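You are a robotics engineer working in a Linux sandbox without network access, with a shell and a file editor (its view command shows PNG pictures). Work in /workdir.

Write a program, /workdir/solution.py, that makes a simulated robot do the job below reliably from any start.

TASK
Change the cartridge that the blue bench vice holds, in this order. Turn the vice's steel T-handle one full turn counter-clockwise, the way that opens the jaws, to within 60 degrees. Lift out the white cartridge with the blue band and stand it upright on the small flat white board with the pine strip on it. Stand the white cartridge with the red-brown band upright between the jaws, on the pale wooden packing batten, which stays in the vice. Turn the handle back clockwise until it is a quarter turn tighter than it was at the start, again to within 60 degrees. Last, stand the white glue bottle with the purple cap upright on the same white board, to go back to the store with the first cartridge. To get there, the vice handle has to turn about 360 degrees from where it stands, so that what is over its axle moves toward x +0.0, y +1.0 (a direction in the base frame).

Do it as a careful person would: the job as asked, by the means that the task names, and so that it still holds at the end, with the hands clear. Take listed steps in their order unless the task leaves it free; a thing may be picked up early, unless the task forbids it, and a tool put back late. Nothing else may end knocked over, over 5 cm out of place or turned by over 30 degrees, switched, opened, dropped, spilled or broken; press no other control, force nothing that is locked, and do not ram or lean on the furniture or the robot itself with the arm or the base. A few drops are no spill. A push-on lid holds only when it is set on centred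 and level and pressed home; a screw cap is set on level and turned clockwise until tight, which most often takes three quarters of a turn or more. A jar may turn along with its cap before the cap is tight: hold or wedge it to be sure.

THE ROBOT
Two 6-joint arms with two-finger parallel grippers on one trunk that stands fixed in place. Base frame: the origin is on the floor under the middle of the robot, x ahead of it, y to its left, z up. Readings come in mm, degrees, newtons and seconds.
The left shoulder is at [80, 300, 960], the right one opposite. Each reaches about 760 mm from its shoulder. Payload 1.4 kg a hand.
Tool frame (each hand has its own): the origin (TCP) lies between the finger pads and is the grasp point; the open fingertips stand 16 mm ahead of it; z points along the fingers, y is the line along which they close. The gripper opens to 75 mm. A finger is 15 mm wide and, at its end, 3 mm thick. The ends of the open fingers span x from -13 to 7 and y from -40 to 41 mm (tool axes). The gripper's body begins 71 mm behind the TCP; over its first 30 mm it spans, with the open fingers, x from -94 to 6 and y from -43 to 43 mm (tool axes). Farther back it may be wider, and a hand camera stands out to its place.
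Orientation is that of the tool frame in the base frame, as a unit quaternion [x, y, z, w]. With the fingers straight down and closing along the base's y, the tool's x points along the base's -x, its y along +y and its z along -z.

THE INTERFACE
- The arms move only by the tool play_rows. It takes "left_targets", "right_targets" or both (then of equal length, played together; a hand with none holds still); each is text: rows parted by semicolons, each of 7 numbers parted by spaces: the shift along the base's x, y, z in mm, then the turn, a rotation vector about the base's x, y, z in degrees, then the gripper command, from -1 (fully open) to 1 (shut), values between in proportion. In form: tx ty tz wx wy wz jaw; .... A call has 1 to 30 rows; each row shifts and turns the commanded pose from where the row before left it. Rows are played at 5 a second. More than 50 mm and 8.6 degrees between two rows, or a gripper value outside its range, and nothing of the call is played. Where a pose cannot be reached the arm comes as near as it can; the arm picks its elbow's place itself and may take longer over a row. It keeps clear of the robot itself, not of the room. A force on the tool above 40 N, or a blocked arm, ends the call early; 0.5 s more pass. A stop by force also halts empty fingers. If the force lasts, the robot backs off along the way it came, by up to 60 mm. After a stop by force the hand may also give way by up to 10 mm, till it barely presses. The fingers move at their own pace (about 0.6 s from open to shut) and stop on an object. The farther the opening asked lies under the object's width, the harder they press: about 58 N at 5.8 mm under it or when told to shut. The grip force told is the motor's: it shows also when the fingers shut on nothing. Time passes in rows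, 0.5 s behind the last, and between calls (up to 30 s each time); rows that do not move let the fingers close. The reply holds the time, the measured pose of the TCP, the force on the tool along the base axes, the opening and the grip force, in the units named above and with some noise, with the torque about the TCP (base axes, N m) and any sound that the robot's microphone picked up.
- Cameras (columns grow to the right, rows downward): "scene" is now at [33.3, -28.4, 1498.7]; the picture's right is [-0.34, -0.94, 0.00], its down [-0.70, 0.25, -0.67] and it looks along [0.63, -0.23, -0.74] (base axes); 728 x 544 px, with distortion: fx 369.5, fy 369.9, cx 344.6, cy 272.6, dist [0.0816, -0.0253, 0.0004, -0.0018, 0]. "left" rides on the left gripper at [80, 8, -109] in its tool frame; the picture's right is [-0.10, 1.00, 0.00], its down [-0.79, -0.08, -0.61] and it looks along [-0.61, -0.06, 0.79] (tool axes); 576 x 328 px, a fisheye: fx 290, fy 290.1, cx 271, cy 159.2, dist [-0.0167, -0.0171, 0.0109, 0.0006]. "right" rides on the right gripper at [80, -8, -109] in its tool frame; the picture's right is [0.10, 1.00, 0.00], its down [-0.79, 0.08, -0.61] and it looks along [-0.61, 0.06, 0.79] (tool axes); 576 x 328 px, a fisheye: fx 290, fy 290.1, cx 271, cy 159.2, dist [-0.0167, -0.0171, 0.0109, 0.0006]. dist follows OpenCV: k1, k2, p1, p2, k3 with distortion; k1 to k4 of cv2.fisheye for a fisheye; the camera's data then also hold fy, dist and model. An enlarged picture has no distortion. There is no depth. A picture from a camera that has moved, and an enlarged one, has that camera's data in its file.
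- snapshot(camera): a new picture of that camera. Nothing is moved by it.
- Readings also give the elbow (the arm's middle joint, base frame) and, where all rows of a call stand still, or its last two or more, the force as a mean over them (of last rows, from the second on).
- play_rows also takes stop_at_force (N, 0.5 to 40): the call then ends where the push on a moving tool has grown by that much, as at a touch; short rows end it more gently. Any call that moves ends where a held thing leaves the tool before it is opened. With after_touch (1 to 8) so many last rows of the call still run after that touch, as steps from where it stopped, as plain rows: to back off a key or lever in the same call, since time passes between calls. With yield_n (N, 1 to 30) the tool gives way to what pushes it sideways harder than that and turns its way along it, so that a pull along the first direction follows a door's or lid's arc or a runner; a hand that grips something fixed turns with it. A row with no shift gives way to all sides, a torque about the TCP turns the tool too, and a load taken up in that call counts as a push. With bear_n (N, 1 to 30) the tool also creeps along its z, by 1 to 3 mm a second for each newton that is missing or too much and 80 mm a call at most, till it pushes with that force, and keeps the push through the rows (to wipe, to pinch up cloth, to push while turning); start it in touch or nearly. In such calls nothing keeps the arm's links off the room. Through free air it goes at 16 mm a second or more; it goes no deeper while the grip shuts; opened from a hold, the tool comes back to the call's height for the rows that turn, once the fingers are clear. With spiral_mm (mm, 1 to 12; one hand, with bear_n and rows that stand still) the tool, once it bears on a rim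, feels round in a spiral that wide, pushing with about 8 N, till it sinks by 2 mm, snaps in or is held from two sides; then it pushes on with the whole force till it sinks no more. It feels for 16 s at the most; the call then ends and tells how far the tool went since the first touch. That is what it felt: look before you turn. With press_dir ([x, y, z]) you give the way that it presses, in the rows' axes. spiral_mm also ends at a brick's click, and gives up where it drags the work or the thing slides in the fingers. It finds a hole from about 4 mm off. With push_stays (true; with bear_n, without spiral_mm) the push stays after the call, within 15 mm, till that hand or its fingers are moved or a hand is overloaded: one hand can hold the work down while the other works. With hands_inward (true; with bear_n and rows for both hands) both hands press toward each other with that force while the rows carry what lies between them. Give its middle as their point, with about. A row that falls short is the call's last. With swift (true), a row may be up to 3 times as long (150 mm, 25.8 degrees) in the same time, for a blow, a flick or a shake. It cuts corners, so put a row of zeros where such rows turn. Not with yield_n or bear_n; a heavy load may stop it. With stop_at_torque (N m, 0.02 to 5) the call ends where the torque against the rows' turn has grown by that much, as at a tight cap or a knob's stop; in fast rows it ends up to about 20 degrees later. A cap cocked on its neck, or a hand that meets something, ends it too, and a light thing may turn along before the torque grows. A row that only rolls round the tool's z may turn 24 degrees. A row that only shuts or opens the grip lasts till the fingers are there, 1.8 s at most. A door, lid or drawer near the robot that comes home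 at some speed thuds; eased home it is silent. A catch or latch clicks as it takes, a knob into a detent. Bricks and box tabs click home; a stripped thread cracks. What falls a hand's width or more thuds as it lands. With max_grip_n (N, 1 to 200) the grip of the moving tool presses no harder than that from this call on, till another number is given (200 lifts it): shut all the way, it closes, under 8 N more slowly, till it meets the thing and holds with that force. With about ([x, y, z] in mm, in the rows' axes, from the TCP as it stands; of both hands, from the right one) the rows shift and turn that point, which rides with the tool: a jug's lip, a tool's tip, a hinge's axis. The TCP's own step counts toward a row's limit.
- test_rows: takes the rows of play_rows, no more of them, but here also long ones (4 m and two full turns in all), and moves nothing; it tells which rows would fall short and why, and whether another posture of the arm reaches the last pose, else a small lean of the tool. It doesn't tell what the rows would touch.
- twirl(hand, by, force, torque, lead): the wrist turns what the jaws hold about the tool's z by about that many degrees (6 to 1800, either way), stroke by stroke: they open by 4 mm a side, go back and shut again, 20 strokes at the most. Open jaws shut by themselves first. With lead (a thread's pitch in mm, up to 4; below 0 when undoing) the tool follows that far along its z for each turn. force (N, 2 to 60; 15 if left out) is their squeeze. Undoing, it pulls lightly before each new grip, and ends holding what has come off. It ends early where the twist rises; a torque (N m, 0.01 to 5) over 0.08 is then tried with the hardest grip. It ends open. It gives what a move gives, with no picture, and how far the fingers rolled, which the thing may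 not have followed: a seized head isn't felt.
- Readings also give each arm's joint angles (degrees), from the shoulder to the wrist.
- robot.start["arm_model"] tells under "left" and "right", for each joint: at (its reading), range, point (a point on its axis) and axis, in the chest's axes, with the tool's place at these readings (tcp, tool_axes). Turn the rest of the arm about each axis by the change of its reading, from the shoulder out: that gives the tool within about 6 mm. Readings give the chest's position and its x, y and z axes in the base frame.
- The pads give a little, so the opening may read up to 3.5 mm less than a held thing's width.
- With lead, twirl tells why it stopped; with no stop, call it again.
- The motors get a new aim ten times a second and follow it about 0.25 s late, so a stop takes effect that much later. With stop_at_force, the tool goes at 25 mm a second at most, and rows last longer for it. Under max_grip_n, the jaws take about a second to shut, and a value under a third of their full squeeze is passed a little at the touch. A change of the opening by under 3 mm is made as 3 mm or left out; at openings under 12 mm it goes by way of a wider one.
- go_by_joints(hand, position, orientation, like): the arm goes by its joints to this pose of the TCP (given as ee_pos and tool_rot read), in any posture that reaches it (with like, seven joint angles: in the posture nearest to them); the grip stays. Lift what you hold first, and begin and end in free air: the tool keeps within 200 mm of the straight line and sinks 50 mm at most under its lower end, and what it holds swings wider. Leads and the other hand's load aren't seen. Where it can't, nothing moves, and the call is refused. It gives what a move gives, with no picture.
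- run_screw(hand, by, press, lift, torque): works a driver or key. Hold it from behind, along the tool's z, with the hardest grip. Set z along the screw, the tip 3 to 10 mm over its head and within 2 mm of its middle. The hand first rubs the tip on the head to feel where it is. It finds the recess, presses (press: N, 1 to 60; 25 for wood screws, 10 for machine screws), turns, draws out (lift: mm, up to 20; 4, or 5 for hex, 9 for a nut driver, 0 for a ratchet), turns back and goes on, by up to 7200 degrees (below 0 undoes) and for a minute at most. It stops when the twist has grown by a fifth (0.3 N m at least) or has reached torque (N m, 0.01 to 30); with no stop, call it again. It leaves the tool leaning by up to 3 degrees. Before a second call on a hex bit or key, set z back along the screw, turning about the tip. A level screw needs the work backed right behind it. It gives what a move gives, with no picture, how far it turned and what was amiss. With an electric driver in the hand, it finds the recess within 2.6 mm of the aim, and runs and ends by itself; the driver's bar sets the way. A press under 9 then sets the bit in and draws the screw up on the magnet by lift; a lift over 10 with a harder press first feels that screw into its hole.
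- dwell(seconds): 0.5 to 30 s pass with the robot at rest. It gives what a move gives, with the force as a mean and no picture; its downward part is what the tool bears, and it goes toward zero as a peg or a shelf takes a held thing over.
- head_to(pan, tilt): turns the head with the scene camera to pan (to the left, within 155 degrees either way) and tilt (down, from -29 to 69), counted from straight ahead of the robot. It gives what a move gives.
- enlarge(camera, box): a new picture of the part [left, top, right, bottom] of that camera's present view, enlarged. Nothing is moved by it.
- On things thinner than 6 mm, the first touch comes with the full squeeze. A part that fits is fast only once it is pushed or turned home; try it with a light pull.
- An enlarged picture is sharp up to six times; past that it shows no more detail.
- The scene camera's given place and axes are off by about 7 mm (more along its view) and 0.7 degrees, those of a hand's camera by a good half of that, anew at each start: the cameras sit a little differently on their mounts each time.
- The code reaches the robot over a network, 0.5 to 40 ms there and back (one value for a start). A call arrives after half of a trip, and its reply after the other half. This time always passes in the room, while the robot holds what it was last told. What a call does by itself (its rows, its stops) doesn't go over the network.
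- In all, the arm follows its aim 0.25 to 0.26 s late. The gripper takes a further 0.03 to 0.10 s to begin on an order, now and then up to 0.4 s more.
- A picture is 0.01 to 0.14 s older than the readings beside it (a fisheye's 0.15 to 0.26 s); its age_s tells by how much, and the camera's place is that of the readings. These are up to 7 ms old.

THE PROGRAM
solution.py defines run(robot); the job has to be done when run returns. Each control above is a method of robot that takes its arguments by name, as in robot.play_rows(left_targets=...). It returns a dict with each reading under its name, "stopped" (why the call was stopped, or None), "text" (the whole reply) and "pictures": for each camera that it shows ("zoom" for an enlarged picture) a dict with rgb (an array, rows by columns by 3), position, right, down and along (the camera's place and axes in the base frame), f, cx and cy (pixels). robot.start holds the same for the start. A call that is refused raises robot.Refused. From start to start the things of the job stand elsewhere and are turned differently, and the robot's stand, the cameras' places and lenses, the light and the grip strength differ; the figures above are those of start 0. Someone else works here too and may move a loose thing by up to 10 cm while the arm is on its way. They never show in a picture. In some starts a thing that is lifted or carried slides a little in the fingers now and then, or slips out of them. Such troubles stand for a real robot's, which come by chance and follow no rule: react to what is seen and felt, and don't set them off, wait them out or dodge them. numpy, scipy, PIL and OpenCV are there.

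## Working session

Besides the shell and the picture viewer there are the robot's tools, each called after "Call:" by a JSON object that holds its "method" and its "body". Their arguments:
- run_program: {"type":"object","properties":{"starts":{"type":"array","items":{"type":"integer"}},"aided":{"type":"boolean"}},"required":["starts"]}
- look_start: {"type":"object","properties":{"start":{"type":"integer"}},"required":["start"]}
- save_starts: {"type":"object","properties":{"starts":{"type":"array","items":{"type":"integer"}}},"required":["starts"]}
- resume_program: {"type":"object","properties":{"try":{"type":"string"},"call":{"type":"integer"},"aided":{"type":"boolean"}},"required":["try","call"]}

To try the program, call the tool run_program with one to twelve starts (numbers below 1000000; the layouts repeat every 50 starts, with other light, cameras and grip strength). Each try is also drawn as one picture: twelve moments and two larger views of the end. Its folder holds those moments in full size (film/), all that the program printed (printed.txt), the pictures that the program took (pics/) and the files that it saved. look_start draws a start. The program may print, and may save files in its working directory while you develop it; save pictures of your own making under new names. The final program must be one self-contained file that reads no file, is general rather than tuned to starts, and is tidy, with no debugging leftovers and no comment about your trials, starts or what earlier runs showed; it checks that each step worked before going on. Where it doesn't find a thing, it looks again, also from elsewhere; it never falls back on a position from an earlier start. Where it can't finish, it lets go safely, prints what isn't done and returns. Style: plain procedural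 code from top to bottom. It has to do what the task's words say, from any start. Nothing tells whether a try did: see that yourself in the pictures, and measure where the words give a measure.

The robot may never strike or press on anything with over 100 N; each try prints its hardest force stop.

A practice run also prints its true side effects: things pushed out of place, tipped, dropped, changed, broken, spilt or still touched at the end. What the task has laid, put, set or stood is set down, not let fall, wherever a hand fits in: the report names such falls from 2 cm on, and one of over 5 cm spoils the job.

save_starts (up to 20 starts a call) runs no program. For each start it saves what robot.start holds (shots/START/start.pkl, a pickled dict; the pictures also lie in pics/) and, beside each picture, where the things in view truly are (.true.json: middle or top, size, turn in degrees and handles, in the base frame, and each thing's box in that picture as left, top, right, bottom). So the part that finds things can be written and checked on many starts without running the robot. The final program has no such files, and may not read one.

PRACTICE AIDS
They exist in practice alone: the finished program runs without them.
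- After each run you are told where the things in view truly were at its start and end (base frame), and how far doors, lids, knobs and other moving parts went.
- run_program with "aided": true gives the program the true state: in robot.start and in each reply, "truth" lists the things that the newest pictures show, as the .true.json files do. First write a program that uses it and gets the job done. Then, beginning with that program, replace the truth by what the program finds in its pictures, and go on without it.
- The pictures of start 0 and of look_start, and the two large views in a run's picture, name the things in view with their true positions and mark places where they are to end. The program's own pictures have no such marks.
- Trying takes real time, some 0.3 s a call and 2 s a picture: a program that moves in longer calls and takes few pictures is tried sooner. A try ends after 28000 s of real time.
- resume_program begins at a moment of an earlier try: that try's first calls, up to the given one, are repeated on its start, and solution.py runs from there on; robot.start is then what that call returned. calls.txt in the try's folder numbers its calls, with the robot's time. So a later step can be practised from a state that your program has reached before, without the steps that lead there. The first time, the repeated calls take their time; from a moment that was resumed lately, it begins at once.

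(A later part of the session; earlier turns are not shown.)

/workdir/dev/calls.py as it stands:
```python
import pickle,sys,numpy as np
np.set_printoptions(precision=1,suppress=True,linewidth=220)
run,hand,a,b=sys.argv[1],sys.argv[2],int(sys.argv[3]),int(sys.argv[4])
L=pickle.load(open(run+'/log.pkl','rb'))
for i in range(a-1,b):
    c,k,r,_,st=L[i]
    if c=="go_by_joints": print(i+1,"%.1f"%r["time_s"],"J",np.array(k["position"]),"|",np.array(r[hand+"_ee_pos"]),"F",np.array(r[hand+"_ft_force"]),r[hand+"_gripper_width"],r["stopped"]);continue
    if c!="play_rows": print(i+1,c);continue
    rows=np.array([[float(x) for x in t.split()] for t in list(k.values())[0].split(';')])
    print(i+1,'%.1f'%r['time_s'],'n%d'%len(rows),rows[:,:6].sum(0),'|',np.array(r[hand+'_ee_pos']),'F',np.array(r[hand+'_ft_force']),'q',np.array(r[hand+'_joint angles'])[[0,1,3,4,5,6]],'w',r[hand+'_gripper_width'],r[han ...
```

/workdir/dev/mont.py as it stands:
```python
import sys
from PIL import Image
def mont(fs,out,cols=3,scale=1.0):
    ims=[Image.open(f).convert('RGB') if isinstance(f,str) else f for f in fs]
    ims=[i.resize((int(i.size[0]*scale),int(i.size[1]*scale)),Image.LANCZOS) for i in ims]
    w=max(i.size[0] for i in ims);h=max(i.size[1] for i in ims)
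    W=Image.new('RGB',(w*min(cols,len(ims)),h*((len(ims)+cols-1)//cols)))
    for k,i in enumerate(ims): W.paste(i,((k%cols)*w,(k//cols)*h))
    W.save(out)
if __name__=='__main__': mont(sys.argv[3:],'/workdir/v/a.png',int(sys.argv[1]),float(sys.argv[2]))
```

```bash
cd /workdir; cat parts/64_look.py; ls runs/055_start163; ls runs/055_start163/pics | tail -70 | tr '\n' ' '
```

```text
# ---------------------------------------------------------------- looking
# Places are kept as the scene camera sees them. A hand's camera tells how its own readings differ from that:
# an error is the shift (mm) and the turn (degrees) by which things seem displaced to the hand.

GOOD_FIT, FAIR_FIT, POOR_FIT = 0.42, 0.34, 0.2
CLOSE_BLURS, HAND_BLURS = (8.0, 4.0, 2.0, 1.2), (6.0, 3.0, 1.5, 1.0)
# The band or cap that marks each thing: its colour in a picture and its height over the foot.
MARKS = {"blue": ((26, 52, 76), 175.0), "red": ((86, 35, 17), 175.0), "bottle": ((60, 37, 69), 145.0)}
STRIPE_HEIGHT = 79.0


def picture_in(reply, camera, shift):
    picture = dict(reply["pictures"][camera])
    picture["axes"] = np.array([picture["right"], picture["down"], picture["along"]]).T
    picture["position"] = picture["position"] + shift
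    picture["dist"] = np.array(picture.get("dist", np.zeros(5)))
    return picture


def face(job, point):
    ray = point - HEAD
    act(job, "head_to", pan=float(heading(ray)), tilt=float(min(np.degrees(np.arctan2(-ray[2], np.hypot(*ray[:2]))), 68)))


def overviews(job):
    """Wide pictures of the work place: first straight at it, then from farther round to either side."""
    for pan in (0.0, 35.0, -35.0):
        face(job, turn(2, pan) @ job["middle"])
        yield picture_in(act(job, "snapshot", camera="scene"), "scene", job["mount"]["scene"])


def view_from(job, hand, lookout):
    """A picture from a hand held high; its place is set right by the board, if that is known and shows in it."""
    job["jaw"][hand] = FULL_OPENING
    travel(job, hand, lookout, WORK_SPACE)
    picture, tcp = hand_picture(job, hand), pose(job, hand)[0]
    seen = "board" in job and see_by_hand(job, hand, "board", lambda _: placed(board_model(), *job["board"]),
                                          np.zeros(6), 1.0)
    if seen:
        back = spin(-seen[0][3:])
        picture.update(position=back @ (picture["position"] - tcp) + tcp - seen[0][:3], axes=back @ picture["axes"])
    travel(job, hand, job["parked"][hand], WORK_SPACE)
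    return picture


def views_by_hand(job):
    """Pictures of the work place from each hand in turn: first straight at it, then from farther round to either side."""
    for pan in (0.0, 35.0, -35.0):
        for hand in SIDE:
            lookout = np.array([heading(job["middle"] - arm_base(hand)) + pan, -22.0, 76.0, 85.0, 0.0, 0.0])
            if joint_room(lookout) > 0 and clearance(hand, lookout, WORK_SPACE, FULL_OPENING)[0] > 15:
                yield view_from(job, hand, lookout)


def hand_picture(job, hand):
    return picture_in(act(job, "snapshot", camera=hand), hand, pose(job, hand)[1] @ job["mount"][hand])


def close_up(job, point, half_width):
    face(job, point)
    lens = job["robot"].start["pictures"]["scene"]
    half = min(half_width / np.linalg.norm(point - HEAD) * lens["f"], 300) * np.array([1, 0.75])
    box = [int(x) for side in (-1, 1) for x in (lens["cx"], lens["cy"]) + side * half]
    return picture_in(act(job, "enlarge", camera="scene", box=box), "zoom", job["mount"]["scene"])


def known_things(job, without):
    solids = [(slab(*STAND), BLACK)]
    if "vice" in job:
        solids += placed([(slab((45, -350, 800), (700, 700, 825)), PINE)], *job["vice"])
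        solids += [] if without == "vice" else placed(vice_model(job["handle"]), *job["vice"])
    if "board" in job and without != "board":
        solids += placed(board_model(), *job["board"])
    for name, foot in job["foot"].items():
        solids += [] if name == without else placed(thing_model(name), foot, turn(2, job["bottle yaw"]))
    return solids


def own_hand(job, hand):
    return placed(hiding(finger_model(opening(job, hand))) + palm_model(-62), *pose(job, hand))


def scenery(job, without):
    """What the scene camera sees around a thing."""
    return known_things(job, without) + [solid for hand in SIDE for solid in arm_model(hand, joints(job, hand))]


def best_fit(picture, build, seeds, spread, around, blurs):
    return max((fit(picture, build, seed, spread, around, blurs) for seed in seeds), key=lambda result: result[1])


def frame_at(p):
    return np.array([p[0], p[1], 0.0]), turn(2, p[2])


def has_colour(rgb, colour, strength):
    """Which pixels have a colour's hue, with at least a share of its strength."""
    wanted = tones(colour)[1:]
    along, across = np.moveaxis(tones(rgb)[..., 1:] @ unit(np.array([wanted, wanted[::-1] * [1, -1]])).T, -1, 0)
    return (along > strength * np.linalg.norm(wanted)) & (np.abs(across) < 0.21)


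def shows_mark(picture, name, model, around):
    """Whether the picture has a thing's band or cap where the fitted model shows it."""
    corners = model[1][0]
    points = np.vstack([corners.mean(0) + share * (corners - corners.mean(0)) for share in (0.3, 0.5, 0.7)])
    columns, rows = np.round(project(picture, points)).astype(int).T
    seen = (first_hit(picture["position"], points, model + around) == 1) & (columns >= 0) & (rows >= 0)
    seen &= (rows < picture["rgb"].shape[0]) & (columns < picture["rgb"].shape[1])
    return seen.sum() > 5 and has_colour(picture["rgb"][rows[seen], columns[seen]], MARKS[name][0], 0.45).mean() > 0.4


def likely_feet(job, picture, name):
    """Places within reach where patches of a thing's colour would have it stand, the largest patch first."""
    colour, height = MARKS[name]
    patches = cv2.morphologyEx(np.uint8(has_colour(cv2.GaussianBlur(picture["rgb"], (3, 3), 0.6), colour, 0.7)),
                               cv2.MORPH_CLOSE, np.ones((3, 3)))
    _, _, stats, centres = cv2.connectedComponentsWithStats(patches)
    feet = []
    for area, centre in sorted(zip(stats[1:, cv2.CC_STAT_AREA], centres[1:]), key=lambda patch: -patch[0])[:30]:
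        batten, board, bench = (on_level(picture, centre, level + height) - height * UP
                                for level in (BATTEN_TOP, BOARD_TOP, BENCH_TOP))
        if "vice" not in job or lies_within(job["vice"], batten, (30, 130)):
            foot = batten
        else:
            foot = board if "board" in job and lies_within(job["board"], board, (100, 150)) else bench
        if area >= 8 and 300 < np.hypot(*foot[:2]) < 1000 and all(np.linalg.norm(foot - f) > 30 for f in feet):
            feet.append(foot)
    return feet[:5]


def stands_at(job, name, foot, picture=None):
    """Looks for a thing near a place, in the given picture or a new close one, and notes where it stands if it is there."""
    picture, around = picture or close_up(job, foot + 110 * UP, 190), scenery(job, name)

    def build(p):
        return placed(thing_model(name), foot + [p[0], p[1], 0], turn(2, p[2]))

    seeds = [(0, 0, yaw) for yaw in ((0, 45, 90, 135) if name == "bottle" else (0,))]
    p, quality = best_fit(picture, build, seeds, (10, 10, 15), around, CLOSE_BLURS)
    note('stands', name, foot, p, quality, shows_mark(picture, name, build(p), around)) #DEBUG
    if quality < FAIR_FIT or not shows_mark(picture, name, build(p), around):
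        return False
    job["foot"][name] = foot + [p[0], p[1], 0]
    if name == "bottle":
        job["bottle yaw"] = p[2]
    return True


def search_by_head(job, name, aside):
    clear_view(job, aside)
    found = any(stands_at(job, name, foot) for picture in overviews(job) for foot in likely_feet(job, picture, name))
    clear_view(job)
    return found


def see_thing(job, name):
    """Finds a standing thing and tells whether it did.

    It looks where the thing was last, then anywhere, then with the arms swung aside, then with the hands' cameras."""
    last = job["foot"].pop(name, None)
    if last is not None and stands_at(job, name, last) or any(search_by_head(job, name, aside) for aside in (False, True)):
        return True
    return any(stands_at(job, name, foot) or "board" in job and stands_at(job, name, foot, picture)
               for picture in views_by_hand(job) for foot in likely_feet(job, picture, name))


def find_vice(job):
    """Finds the vice round the cartridge that it holds, and the scene camera's true height by it."""
    if not see_thing(job, "blue"):
        raise Trouble("the vice with the blue-band cartridge isn't in sight")
    foot = job["foot"]["blue"]
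    picture, around = close_up(job, foot - 70 * unit(foot * [1, 1, 0]), 280), hiding(scenery(job, "vice"))

    def build(p):
        return placed(vice_model(0.0)[:-4], p[:3], turn(2, p[3]))

    seeds = [(foot[0], foot[1], 0, heading(foot) + yaw) for yaw in range(-80, 81, 20)]
    p = best_fit(picture, build, seeds, (16, 16, 7, 8), around, CLOSE_BLURS[:3])[0]
    p, quality = fit(picture, build, p, (6, 6, 7, 2), around, CLOSE_BLURS)
    note('vice', p, quality) #DEBUG
    if quality < GOOD_FIT:
        raise Trouble("the vice can't be made out")
    job["mount"]["scene"] = job["mount"]["scene"] - p[2] * UP
    job["vice"], job["handle"] = frame_at(p[[0, 1, 3]]), 0.0
    job["middle"] = job["vice"][0] + job["vice"][1] @ [100, 200, 900]
    clear_view(job)


def shows_handle(job, picture, near, doubt):
    """Notes the handle's angle if a picture shows it; of its two like ends, the one nearer to the given angle counts."""
    (origin, rot), around = job["vice"], known_things(job, "vice")
    body = placed(vice_model(near)[:-4], origin, rot)
    shift = fit(picture, lambda p: placed(body, p), (0, 0, 0), [doubt] * 3, around, CLOSE_BLURS[1:])[0]
    seeds = [(*shift, near + angle) for angle in range(-90, 90, 15)]
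    p, quality = best_fit(picture, lambda p: placed(vice_model(p[3])[-4:], origin + p[:3], rot), seeds,
                          [doubt / 2] * 3 + [6], around + placed(body, shift), (2.5, 1.2))
    note('handle', near, p, quality) #DEBUG
    if quality > FAIR_FIT:
        job["handle"] = near + wrap(p[3] - near, 180)
    return quality > FAIR_FIT


def see_handle(job):
    """Reads how far the handle is turned: roughly by the travel of the jaw since the first look, then finely by its bar."""
    (origin, rot), near = job["vice"], job["handle"]
    picture = close_up(job, origin + rot @ [-110, 0, 790], 200)
    p, quality = fit(picture, lambda p: placed(vice_model(p[3])[:-4], origin + p[:3], rot), (0, 0, 0, near), (3, 3, 3, 250),
                     known_things(job, "vice"), (*CLOSE_BLURS[1:], 0.8))
    if quality > FAIR_FIT:
        by_jaw = p[3] - job.setdefault("jaw bias", p[3] - near)
        note('jaw', near, by_jaw, quality) #DEBUG
        near = by_jaw + np.clip(near - by_jaw, -30, 30)
    seen = shows_handle(job, picture, near, 3.0) or any(shows_handle(job, view, near, 10.0) for view in views_by_hand(job))
    if not seen and ("handle at first" not in job or abs(near - job["handle"]) > 60):
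        raise Trouble("the vice's handle isn't in sight")
    job.setdefault("handle at first", job["handle"])


def board_lies_at(job, guess):
    picture = close_up(job, np.array([guess[0], guess[1], BOARD_TOP]), 260)
    p, quality = fit(picture, lambda p: placed(board_model(), *frame_at(p)), guess, (10, 10, 3),
                     scenery(job, "board"), CLOSE_BLURS)
    note('board', guess, p, quality) #DEBUG
    if quality >= GOOD_FIT:
        facing = heading(job["vice"][1][:, 0])
        job["board"] = frame_at((p[0], p[1], facing + wrap(p[2] - facing, 180)))
    return quality >= GOOD_FIT


def see_board(job):
    """Finds the board, first where it was last, then anywhere on the bench near the vice; tells whether it did."""
    if "board" in job and board_lies_at(job, (*job["board"][0][:2], heading(job["board"][1][:, 0]))):
        return True
    origin, rot = job["vice"]
    for picture in overviews(job):
        for yaws in ((0,), (-35, 35, 90)):
            seeds = [(*(origin + rot @ [190, along, 0])[:2], heading(rot[:, 0]) + yaw)
                     for along in range(-80, 400, 100) for yaw in yaws]
            guess = best_fit(picture, lambda p: placed(board_model(), *frame_at(p)), seeds, (40, 40, 10),
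                             scenery(job, "board"), (4.0, 2.0, 1.0))[0]
            if board_lies_at(job, guess):
                return True
    return False


def board_has_moved(job):
    """Looks at the board past the arm; tells whether it now lies elsewhere."""
    before = job["board"]
    see_board(job)
    moved = np.abs(before[0] - job["board"][0] + 100 * (before[1] - job["board"][1]).T).max() > 10
    if not moved:
        job["board"] = before
    return moved


def survey(job):
    if not see_board(job):
        raise Trouble("the white board isn't in sight")
    for name in LOOSE:
        see_thing(job, name)


def see_mount(job, hand):
    """How far the hand's camera sits from its given place, in the tool frame, by where it shows the fingers."""
    picture, (tcp, rot) = picture_in(job["reading"], hand, np.zeros(3)), pose(job, hand)
    fingers = finger_model(opening(job, hand))
    p, quality = fit(picture, lambda p: placed(fingers, tcp + rot @ p, rot), (0, 0, 0), (3, 3, 3),
                     placed(palm_model(-47), tcp, rot), (4.0, 2.0, 1.0))
    return -p if quality > FAIR_FIT else np.zeros(3)


def see_by_hand(job, hand, name, build, error, doubt):
    """Fits the model build(angle) for a small angle along with the hand's error, as far from the given one as doubt allows.

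    Returns the error and the angle, or None where the picture doesn't show the thing.
    A white thing's outline may be faint against the room behind it, so its coloured mark decides."""
    picture, tcp = hand_picture(job, hand), pose(job, hand)[0]

    def displaced(model, p):
        return placed(placed(model, p[:3] - tcp), tcp, spin(p[3:6]))

    def whole(p):
        return displaced(build(p[6]), p)

    around = own_hand(job, hand) + displaced(known_things(job, name), error)
    p, quality = fit(picture, whole, (*error, 0), (*doubt * np.repeat([11, 3], 3), 5), around, HAND_BLURS)
    note('hand', hand, name, p, quality, name in MARKS and shows_mark(picture, name, whole(p), around)) #DEBUG
    seen = quality > POOR_FIT and shows_mark(picture, name, whole(p), around) if name in MARKS else quality > FAIR_FIT
    return (p[:6], p[6]) if seen else None


def see_slide(job, hand, name, hold, pitch):
    """The hold of a cartridge, set right by how far the hand's camera shows it slid in the fingers."""
    picture, (tcp, rot) = hand_picture(job, hand), pose(job, hand)
    upright, grip = rot @ aim(0.0, pitch).T, CARTRIDGE["grip"]
    hanging = placed(thing_model(name), -grip * UP)

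    def build(p):
        return placed(placed(hanging, p[:3], spin([p[3], p[4], 0])), tcp + rot @ CARTRIDGE["pinch"], upright)

    seeds = [(ahead, 0, up, 0, 0) for ahead, up in ((0, 0), (-14, -7), (14, -7), (0, -22), (-10, -42))]
    p, quality = best_fit(picture, build, seeds, (6, 1.5, 7, 1.5, 2), own_hand(job, hand), HAND_BLURS)
    note('slide', name, p, quality) #DEBUG
    if quality < GOOD_FIT:
        return hold
    return CARTRIDGE["pinch"] + hold[1].T @ (p[:3] * [1, 0, 1] - grip * UP), hold[1]


def see_sag(job, hand, hold, pitch):
    """The hold of the bottle, set right by how far it has sunk in the fingers.

    The hand's camera shows that by the label's purple stripe, and the opening does once it hangs by shoulder or cap."""
    picture, (tcp, rot), width = hand_picture(job, hand), pose(job, hand), opening(job, hand)
    across, sunk = np.meshgrid(np.linspace(-0.55, 0.55, 50) * max(width, 42), np.arange(-15.0, 55.0))
    points = np.stack([np.full_like(sunk, -15), across, STRIPE_HEIGHT - BOTTLE["grip"] - sunk], -1)
    pixels = project(picture, tcp + (BOTTLE["pinch"] + points @ aim(0.0, pitch)) @ rot.T)
    colours = cv2.remap(cv2.GaussianBlur(picture["rgb"], (0, 0), 1), np.float32(pixels), None, cv2.INTER_LINEAR)
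    stripe = sunk[has_colour(colours, MARKS["bottle"][0], 0.6)]
    note('sag', len(stripe), np.median(stripe) if len(stripe) else 0, width) #DEBUG
    sag = np.interp(width, (27, 35), (50, 32)) if width < 35 else np.median(stripe) if len(stripe) >= 10 else 0.0
    return hold if sag < 11 else (BOTTLE["pinch"] - (BOTTLE["grip"] + sag) * hold[1].T @ UP, hold[1])


def see_hold(job, hand, name, hold, pitch):
    return see_sag(job, hand, hold, pitch) if name == "bottle" else see_slide(job, hand, name, hold, pitch)


def see_held(job, hand, name, foot, yaw):
    """Notes how far a hand's readings put a held thing's foot from where the scene camera shows it.

    Returns the line of sight, along which that stays in doubt, as a step of 1 mm up; None if the thing isn't seen."""
    offset, across = job["offset"][hand], opening(job, hand) > 58
    picture = close_up(job, foot - offset + 40 * UP, 200)
    around = known_things(job, name) + placed(arm_model(hand, joints(job, hand)) + own_hand(job, hand), -offset)
    model = placed(thing_model(name), np.zeros(3), turn(2, yaw + 90 * across))
    likely, spread = (*offset, 0, 0), (8, 8, 6, 2, 2)
    p, quality = fit(picture, lambda p: placed(model, foot - p[:3], spin([p[3], p[4], 0])), likely, spread,
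                     around, CLOSE_BLURS)
    note('held', hand, name, offset, p, quality) #DEBUG
    if quality < GOOD_FIT or np.linalg.norm((p - likely) / spread) > 4.2:
        return None
    job["offset"][hand], sight = p[:3], picture["position"] - foot
    return sight / sight[2]
calls.txt
film
film.png
log.pkl
notes.pkl
notes.txt
pics
printed.txt
solution.py
378_zoom.json 378_zoom.png 380_zoom.json 380_zoom.png 396_zoom.json 396_zoom.png 398_zoom.json 398_zoom.png 400_zoom.json 400_zoom.png 402_zoom.json 402_zoom.png 404_scene.json 404_scene.png 406_zoom.json 406_zoom.png 408_scene.json 408_scene.png 410_zoom.json 410_zoom.png 412_scene.json 412_scene.png 414_zoom.json 414_zoom.png 416_scene.json 416_scene.png 418_zoom.json 418_zoom.png 420_scene.json 420_scene.png 422_zoom.json 422_zoom.png 424_scene.json 424_scene.png 426_zoom.json 426_zoom.png 428_left.json 428_left.png 429_left.json 429_left.png 432_zoom.json 432_zoom.png 434_right.json 434_right.png 435_right.json 435_right.png 438_zoom.json 438_zoom.png 441_left.json 441_left.png 442_left.json 442_left.png 445_zoom.json 445_zoom.png 447_right.json 447_right.png 448_right.json 448_right.png 451_zoom.json 451_zoom.png 453_left.json 453_left.png 454_left.json 454_left.png 458_right.json 458_right.png 459_right.json 459_right.png 462_zoom.json 462_zoom.png 
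```

```bash
cd /workdir; python3 dev/calls.py runs/055_start163 left 324 356; cat runs/055_start163/printed.txt; sed -n 322,362p runs/055_start163/calls.txt | cut -c1-150
```

```text
324 snapshot
325 548.8 n5 [ 42.1  22.6 -29.8  -0.1  -0.   -0.1] | [559.2 403.9 949.9] F [-3.3 -1.2  0.4] q [ -6.8  18.1 108.4  -3.5 108.8  12.9] w 74.9 0.0  []
326 550.0 n3 [ 2.1  2.2  2.2  0.2 -0.3 -0.1] | [562.5 405.5 952.7] F [-4.7 -1.1 -0.3] q [ -7.   18.4 107.7  -3.5 108.7  12.8] w 74.9 0.1  []
327 551.3 n3 [0. 0. 0. 0. 0. 0.] | [563.3 406.1 954. ] F [-1.7 -0.7 -0.3] q [ -6.9  18.4 107.7  -4.  108.8  12.6] w 39.4 55.3  []
328 554.3 n11 [10.3  3.7 79.   0.9 -5.6  0.4] | [567.3 408.4 999.2] F [ 0.1 -1.4 -5.4] q [ -7.1  16.1 100.3   5.1 108.7  12.4] w 39.4 55.4  []
329 snapshot
330 558.5 n18 [  47.2 -176.4   12.8    4.5    0.3  -58.3] | [ 615.8  236.2 1031.4] F [-1.1 -0.6 -1.4] q [  0.6  24.5  82.3  14.3  65.6 -14.7] w 27.7 54.8  []
331 560.4 n7 [ -4.1  -1.1 -16.6  -0.6   2.8   0.6] | [ 615.8  235.2 1027.5] F [ 2.2 -0.3  2.6] q [  0.6  24.7  82.6  14.1  65.8 -14. ] w 27.7 55.2  []
332 561.9 n5 [ -3.4  -0.1 -10.   -0.1   1.5   0.1] | [ 616.4  234.5 1026.2] F [ 1.  -0.2  3. ] q [  0.7  24.8  83.2  13.1  65.8 -13.7] w 27.7 55.2  []
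333 563.4 n5 [-3.9  0.5 -9.1  0.1  1.8  0.1] | [ 616.6  235.8 1025.2] F [-2.1 -0.9  2.6] q [  0.5  24.8  83.4  12.7  65.7 -13.7] w 27.7 54.9  []
334 564.9 n5 [-4.  -0.6 -8.3  0.2  1.9  0. ] | [ 614.4  234.2 1023.9] F [0.5 0.7 4.5] q [  0.7  24.9  82.8  14.3  65.7 -13.7] w 27.7 55.3  []
335 566.5 n5 [-2.4  0.8 -6.9  0.1  1.   0.1] | [ 616.1  234.  1023. ] F [3.8 0.9 5.6] q [  0.7  24.9  83.6  12.7  65.8 -13.4] w 27.7 54.8  []
336 snapshot
337 head_to
338 enlarge
339 head_to
340 enlarge
341 572.0 n9 [-7.3  1.5 38.6  0.3  2.2  0. ] | [ 590.8  236.2 1022.8] F [3.3 1.1 1.1] q [  0.7  25.6  76.2  29.4  66.4 -13.6] w 27.7 55.0  []
342 573.7 n6 [14.6 -0.2 35.  -0.  -5.9 -0.2] | [ 605.9  236.8 1054.4] F [2.1 0.2 0. ] q [  0.7  25.6  72.1  28.2  66.5 -13.7] w 27.7 55.1  []
343 575.2 n5 [ 3.2 -0.9  7.7 -0.1 -2.  -0.3] | [ 609.8  237.3 1056.6] F [ 2.5 -0.1 -1.1] q [  0.6  25.6  72.5  26.6  66.3 -13.8] w 27.7 55.0  []
344 576.8 n5 [ 0.2 -1.3  5.4 -0.1 -1.  -0.2] | [ 611.2  235.3 1058.1] F [9.9 0.1 2. ] q [  0.8  25.6  72.7  25.8  66.3 -13.7] w 27.7 54.7  []
345 578.3 n5 [-0.9  0.3  3.9 -0.1 -0.5 -0.2] | [ 610.9  235.6 1059.9] F [ 6.2 -0.2  0.5] q [  0.7  25.5  72.4  26.1  66.  -13.9] w 27.7 54.7  []
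346 580.6 n9 [ 10.5  10.2 -37.6   0.   -0.5  -0. ] | [ 619.8  243.7 1033.7] F [ 0.6  0.  -0.7] q [ -0.5  26.4  78.2  18.2  64.9 -14.2] w 27.7 54.8  []
347 582.1 n5 [ 0.6  1.6 -9.8  0.2  0.7  0. ] | [ 619.6  245.1 1023.8] F [ 1.4  0.4 -0.4] q [ -0.6  26.9  79.1  17.5  64.7 -14.9] w 27.7 55.1  []
348 584.2 n8 [ -5.2   1.  -18.2   0.2   3.3   0.3] | [ 619.4  245.5 1021.5] F [ 0.9 -0.5  1.3] q [ -0.7  26.9  79.5  17.1  64.5 -14.9] w 27.7 54.9  []
349 586.1 n7 [ -6.1   1.  -17.7   0.2   3.3   0.3] | [ 618.9  246.  1020.2] F [-0.7 -0.2  3.1] q [ -0.7  27.   79.5  17.4  64.6 -14.9] w 27.7 55.0  []
350 588.5 n3 [0. 0. 0. 0. 0. 0.] | [ 619.   244.8 1021.5] F [ 0.4 -0.9 -0.4] q [ -0.6  26.9  79.4  17.4  64.6 -14.9] w 74.9 0.1  []
351 589.6 n3 [-0.1  1.2 -1.3  0.1  0.1  0.2] | [614.1 246.5 993.5] F [5.5 0.1 0.9] q [ -0.8  26.9  85.2  12.6  64.5 -14.9] w 74.9 0.1  []
352 591.3 n6 [-64.6  35.3  42.5  -0.1  -0.7  -0. ] | [ 552.5  283.  1040.8] F [6.3 0.6 1. ] q [ -6.2  12.   95.1  17.8  60.3 -18.2] w 74.9 0.0  []
353 597.5 n27 [-628.3  436.   189.4   -3.6    3.3  136.2] | [ -77.4  719.2 1233.1] F [ 1.8 -6.  -8.2] q [-108.5   10.7   50.3   58.7   88.9   -0.4] w 74.9 0.1  []
354 head_to
355 enlarge
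356 head_to
Stopped, as the glue bottle isn't seen standing anywhere. Not done: standing the glue bottle on the board, making sure that all still stands in its place.
322 545.8 s play_rows
323 546.9 s play_rows
324 546.9 s snapshot
325 548.8 s play_rows
326 550.0 s play_rows
327 551.3 s play_rows
328 554.3 s play_rows
329 554.3 s snapshot
330 558.5 s play_rows
331 560.4 s play_rows
332 561.9 s play_rows
333 563.4 s play_rows
334 564.9 s play_rows
335 566.5 s play_rows
336 566.5 s snapshot
337 567.7 s head_to
338 567.7 s enlarge
339 569.2 s head_to
340 569.2 s enlarge
341 572.0 s play_rows
342 573.7 s play_rows
343 575.2 s play_rows
344 576.8 s play_rows
345 578.3 s play_rows
346 580.6 s play_rows
347 582.1 s play_rows
348 584.2 s play_rows
349 586.1 s play_rows
350 588.5 s play_rows
351 589.6 s play_rows
352 591.3 s play_rows
353 597.5 s play_rows
354 598.5 s head_to
355 598.5 s enlarge
356 600.0 s head_to
357 600.0 s enlarge
358 601.6 s head_to
359 601.6 s enlarge
360 603.3 s head_to
361 603.3 s enlarge
362 606.1 s head_to
```

```bash
cd /workdir; ls runs/055_start163/pics/*.png | sed -n '1,400p' | awk -F/ '{print $4}' | tr '\n' ' ' | tail -c 1500; echo; cat parts/62_models.py; cat parts/50_grip.py
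```

```text
000_left.png 000_right.png 000_scene.png 009_scene.png 011_zoom.png 013_zoom.png 016_scene.png 018_zoom.png 020_zoom.png 023_scene.png 025_zoom.png 027_scene.png 029_zoom.png 032_zoom.png 037_right.png 056_right.png 082_right.png 102_zoom.png 105_zoom.png 107_zoom.png 109_zoom.png 111_zoom.png 116_left.png 122_zoom.png 124_zoom.png 126_zoom.png 128_zoom.png 133_left.png 135_left.png 141_left.png 145_left.png 148_zoom.png 150_zoom.png 164_zoom.png 166_zoom.png 168_zoom.png 170_zoom.png 172_zoom.png 174_zoom.png 176_zoom.png 178_zoom.png 182_left.png 186_zoom.png 188_zoom.png 190_zoom.png 193_zoom.png 196_left.png 199_left.png 205_left.png 208_left.png 210_zoom.png 272_zoom.png 274_zoom.png 276_zoom.png 278_zoom.png 283_right.png 295_right.png 315_right.png 336_zoom.png 338_zoom.png 340_zoom.png 342_zoom.png 344_zoom.png 348_left.png 352_zoom.png 354_zoom.png 356_zoom.png 358_zoom.png 360_left.png 363_left.png 369_left.png 376_left.png 378_zoom.png 380_zoom.png 396_zoom.png 398_zoom.png 400_zoom.png 402_zoom.png 404_scene.png 406_zoom.png 408_scene.png 410_zoom.png 412_scene.png 414_zoom.png 416_scene.png 418_zoom.png 420_scene.png 422_zoom.png 424_scene.png 426_zoom.png 428_left.png 429_left.png 432_zoom.png 434_right.png 435_right.png 438_zoom.png 441_left.png 442_left.png 445_zoom.png 447_right.png 448_right.png 451_zoom.png 453_left.png 454_left.png 458_right.png 459_right.png 462_zoom.png 


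# ---------------------------------------------------------------- what the things look like

def vice_model(angle):
    """The vice in its own frame, with the handle at an angle; the last four solids are the handle's bar and knobs."""
    along_screw, along_bar = turn(1, 90.0).T, turn(0, -angle).T
    bar, knob = lathe((13, 5.5), (77.5, 5.5)), lathe((77.5, 5.5), (80.5, 10.5), (85, 10.5), (90.5, 5))
    handle = [(lathe((-12.5, 15), (12.5, 15)) @ along_screw, STEEL), (lathe((12.5, 7), (132.5, 7)) @ along_screw, BLACK)]
    handle += [((corners * [1, 1, side]) @ along_bar, STEEL) for side in (1, -1) for corners in (bar, knob)]
    jaw = [(slab((-53.5, -89.5, 760), (-32.5, 89.5, 860), 3), VICE_BLUE), (slab((-32.5, -90, 793), (-23, 90, 860)), PINE)]
    jaw += [(lathe((-104, 7.5), (-53.5, 7.5)) @ along_screw + [0, 65.5 * side, 785.5], STEEL) for side in (1, -1)]
    fixed = [(slab((24.5, -89.5, 790), (38.5, 89.5, 860)), VICE_BLUE), (slab((-22, -130, 793), (23, 130, BATTEN_TOP)), PINE),
             (slab((-115.5, -84.5, 755.5), (-97.5, 84.5, 805.5), 3), VICE_BLUE)]
    return fixed + placed(jaw + placed(handle, HUB), np.array([-SCREW_LEAD * angle / 360, 0, 0]))


def board_model():
    return [(slab((-100, -150, BENCH_TOP), (100, 150, BOARD_TOP)), WHITE),
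            (slab((-22, -110, BOARD_TOP), (22, 110, BOARD_TOP + 18)), PINE)]


def thing_model(name):
    """A loose thing with its foot at the origin; the bottle's long side lies along x."""
    if name == "bottle":
        ring = lathe((0, 1))
        body = [np.sign(ring) * np.abs(ring) ** 0.6 * [a, b, 0] + z * UP
                for z, a, b in ((0, 30.5, 19), (4.5, 32.5, 20.5), (95, 32.5, 20.5), (108, 25, 16.5))]
        return [(np.vstack(body + [lathe((131, 12))]), WHITE), (lathe((131.5, 14.5), (147, 14.5)), PURPLE),
                (lathe((147, 7.5), (175, 3)), PURPLE)]
    band = BAND_BLUE if name == "blue" else BAND_RED
    return [(lathe((0, 24.3), (146.5, 24.3)), WHITE), (lathe((146.5, 24.3), (204.2, 24.3)), band),
            (lathe((204.2, 24.3), (215, 24.3), (221.2, 8)), WHITE), (lathe((221.2, 7.8), (235, 7.8)), WHITE)]


def finger_model(width):
    """The fingers in the tool frame."""
    tip, middle = slab((-8, 0.3, 16), (5, 2.2, 16)), slab((-28, 0.3, -15), (6, 8.6, -15))
    root = slab((-63, 0.3, -52), (6.5, 24.5, -52))
    return [((np.vstack(sections) + [0, width / 2, 0]) * [1, side, 1], BLACK)
            for side in (1, -1) for sections in ((tip, middle), (middle, root))]


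def palm_model(front):
    return [(slab((-94, -80, -100), (14, 80, front)), None)]


def arm_model(hand, q):
    """The arm up to the gripper's body, as solids that hide things."""
    centres, radii, links = arm_balls(hand, q, 0.0)
    groups = [links == 0, links == 1, links == 2]
    groups += [np.isin(np.arange(len(links)), [k for k, ball in enumerate(ARM_BALLS) if ball[0] == 3 and side * ball[1] > 0])
               for side in (1, -1)]
    ball = slab((-1, -1, -1), (1, 1, 1), 0.6)
    return [((centres[0, group, None] + radii[group, None, None] * ball).reshape(-1, 3), None) for group in groups]


# ---------------------------------------------------------------- choosing grips
# A hold is the foot of a thing in the tool frame and the orientation of the tool that, at yaw 0, keeps the thing upright.

BACK_OFF = 85.0
# A spot is a side of the board's strip (0 for the vice's slot) and a distance along it.
BOARD_SPOTS = [(-1, along) for along in (-105, -55, 0, 25, 55, 105, 120)] + [(1, along) for along in (-105, 0, 105)]
SLOT_SPOTS, RELAY_SPOTS = [(0, 12), (0, -12)], [(0, 62), (0, -62)]
GOALS = {"blue": BOARD_SPOTS, "red": SLOT_SPOTS, "bottle": BOARD_SPOTS}


def planned_hold(name, pitch):
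    rot = aim(0.0, pitch)
    return LOOSE[name]["pinch"] - LOOSE[name]["grip"] * rot.T @ UP, rot


def holding_pose(hold, foot, yaw):
    """Tool pose that has a held thing stand upright at a place; foot and yaw may be stacks."""
    rot = turn(2, yaw) @ hold[1]
    return foot - rot @ hold[0], rot


def way_out(yaw, slope):
    """The step by which the open fingers leave a thing."""
    return -BACK_OFF * aim(yaw, slope)[..., 2]


def best_stance(hand, hold, feet, blockers, wanted_yaw, askew_cost):
    """(merit, yaw, slope of the way out) for a hand that comes to a thing at feet[0] and moves it through the other feet.

    It costs merit to point across the wanted yaw, or to carry with the arm almost stretched."""
    direct, pitch = heading(feet[0] - arm_base(hand)), round(np.degrees(np.arcsin(-hold[1][2, 2])))
    yaws = direct + np.arange(-75.0, 76.0, 7.5)
    held = np.array([solve_joints(hand, *holding_pose(hold, foot, yaws)) for foot in feet])
    best, in_reach = (-np.inf, direct, pitch), joint_room(held).min(0) > 0
    if not in_reach.any():
        return best
    yaws, held = yaws[in_reach], held[:, in_reach]
    room = clearance(hand, held.reshape(-1, 6), blockers, 60.0).reshape(len(feet), -1).min(0)
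    merit = np.minimum(room, 4 * joint_room(held).min(0))
    cost = askew_cost * np.minimum(np.abs(wrap(yaws - wanted_yaw, 180)) / 45, 1) ** 2 + 0.06 * np.abs(yaws - direct)
    cost += np.interp(held[..., 2].min(0), (20, 48, 55, 62), (80, 32, 6, 0))
    tcp, rot = holding_pose(hold, feet[0], yaws)
    for slope in {0, pitch, pitch + 25}:
        out = np.array([solve_joints(hand, tcp + share * way_out(yaws, slope), rot) for share in (0, 0.33, 0.67, 1)])
        room = clearance(hand, out.reshape(-1, 6), blockers, FULL_OPENING).reshape(4, -1).min(0)
        total = np.minimum(np.minimum(merit, room), 4 * joint_room(out).min(0))
        total = np.where(total > 4, np.minimum(total, 35 + 0.1 * total) - cost - 0.08 * abs(slope - pitch), -np.inf)
        best = max(best, (total.max(), yaws[total.argmax()], slope))
    return best


def goal_feet(job, name, spot):
    """The way of a thing's foot from where it is to stand out into the free air.

    The slot is left by its nearer end, the board on a slant toward the robot, which spares the arm some reach."""
    side, along = spot
    if side == 0:
        frame, slide, end = job["vice"], BATTEN_TOP + 17, np.sign(along)
        way = [(-1, along, BATTEN_TOP), (-2, along, slide), (-2, 80 * end, slide), (-2, 108 * end, slide),
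               (-4, 128 * end, slide), (-4, 128 * end, BENCH_TOP + 40)]
    else:
        frame, across = job["board"], side * (64 if name == "bottle" else 62)
        way = [(across, along, BOARD_TOP), (across - 14 * (side < 0), along, BOARD_TOP + 45)]
    return frame[0] + np.array(way) @ frame[1].T


def lift_feet(name, foot):
    return np.array([foot, [*foot[:2], max(foot[2] + 30, BENCH_TOP + LOOSE[name]["lift"])]])


def put_stance(job, hand, name, hold, feet, offset=np.zeros(3)):
    """The best stance in which to set a thing down, its merit capped by the room between it and the other things."""
    others = [rod for other, foot in job["foot"].items() if other != name for rod in thing_rods(other, foot)]
    free = min([distance_to(rod, feet + 50 * UP).min() - LOOSE[name]["radius"] for rod in others] + [99])
    if free < 10:
        return -np.inf, 0.0, 0.0
    merit, yaw, slope = best_stance(hand, hold, feet + offset, obstacles(job, hand, (name,), offset),
                                    heading(job["board"][1][:, 1]), 5.0 * (name == "bottle"))
    return min(merit, 0.8 * free), yaw, slope


def grip_options(job, name):
    """Ways to move a thing on from where it stands, the best first.

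    The blue cartridge may first go toward an end of the slot, where the other hand reaches it."""
    options, relay = [], name == "blue" and lies_within(job["vice"], job["foot"][name], (30, 35))
    for hand in SIDE:
        blockers = obstacles(job, hand, (name,))
        for pitch in LOOSE[name]["pitches"]:
            hold = planned_hold(name, pitch)
            take = best_stance(hand, hold, lift_feet(name, job["foot"][name]), blockers,
                               job["bottle yaw"], 18.0 * (name == "bottle"))
            for spot in GOALS[name] + RELAY_SPOTS * relay if np.isfinite(take[0]) else ():
                put = put_stance(job, hand, name, hold, goal_feet(job, name, spot))[0]
                merit = min(take[0], put, 150 - abs(spot[1])) + 0.1 * (take[0] + put) - 0.1 * abs(pitch - 20)
                merit -= 12 * (spot[0] > 0) + 24 * (spot in RELAY_SPOTS)
                if np.isfinite(merit):
                    options.append(dict(merit=merit, hand=hand, pitch=pitch, yaw=take[1], slope=take[2], spot=spot))
    return sorted(options, key=lambda option: -option["merit"])


def later_merit(job, blue_foot):
    """How well the red cartridge and then the bottle can be moved with the blue cartridge standing at a place."""
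    later, total = {**job, "foot": {**job["foot"], "blue": blue_foot}}, 0.0
    for name in ("red", "bottle"):
        total += best_option(later, name)[0] if name in job["foot"] else 0.0
        later["foot"]["red"] = goal_feet(job, "red", SLOT_SPOTS[0])[0]
    return total


def best_option(job, name, failed=()):
    """(merit, option) of the best way to move a thing on, if possible unlike those that failed; there may be no option.

    A spot for the blue cartridge costs what it takes from the later steps."""
    options, best, tried = grip_options(job, name), (-np.inf, None), set()
    unhindered = later_merit(job, -1000 * UP) if name == "blue" else 0.0
    for option in [option for option in options if (option["hand"], option["pitch"]) not in failed] or options:
        merit, spot, foot = option["merit"], option["spot"], goal_feet(job, name, option["spot"])[0]
        if spot in tried or merit <= best[0]:
            continue
        tried.add(spot)
        if spot in RELAY_SPOTS:
            merit = min(merit, best_option({**job, "foot": {**job["foot"], name: foot}}, name)[0] - 5)
        elif name == "blue":
            merit -= unhindered - later_merit(job, foot)
        best = max(best, (merit, option), key=lambda pair: pair[0])
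    return max(best[0], -60.0), best[1]


def carry_route(hand, name, hold, start, goal, blockers):
    """Legs of joint vectors that carry an upright thing; start and goal are (x, y, z of its foot, yaw)."""
    size = LOOSE[name]
    load = [(*(hold[0] + z * hold[1].T @ UP), size["radius"] + 2)
            for z in np.arange(size["radius"] - 3, size["height"] - 15, 30.0)]

    def to_joints(states):
        return solve_joints(hand, *holding_pose(hold, states[:, :3], states[:, 3]))

    def room(states):
        q = to_joints(states)
        return np.minimum(clearance(hand, q, blockers, size["widths"][1], load), 8 * joint_room(q))

    step = np.array([10.0, 10.0, 7.0, 3.0])
    rng = np.random.default_rng(2)
    goal = np.append(goal[:3], start[3] + wrap(goal[3] - start[3]))
    for margin, spread in ((28.0, 1.0), (18.0, 1.6), (10.0, 2.4)):
        samples = start + rng.uniform(-0.1, 1.1, (400, 1)) * (goal - start)
        samples += rng.normal(size=(400, 4)) * rng.uniform(0.2, spread, (400, 1)) * [90, 90, 0, 20]
        samples[:, 2] = BENCH_TOP + 45 + rng.exponential(30 * spread ** 2, 400)
        corners = find_route(start, goal, samples, step, room, margin)
        if corners is not None:
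            return [to_joints(blend(a, b, step)) for a, b in zip(corners, corners[1:])]
    return None
```

```bash
cd /workdir; P=runs/055_start163/pics; python3 dev/mont.py 3 1.0 $P/363_left.png $P/369_left.png $P/376_left.png $P/378_zoom.png $P/380_zoom.png $P/396_zoom.png $P/400_zoom.png $P/402_zoom.png $P/404_scene.png
```

```text
(no output)
```

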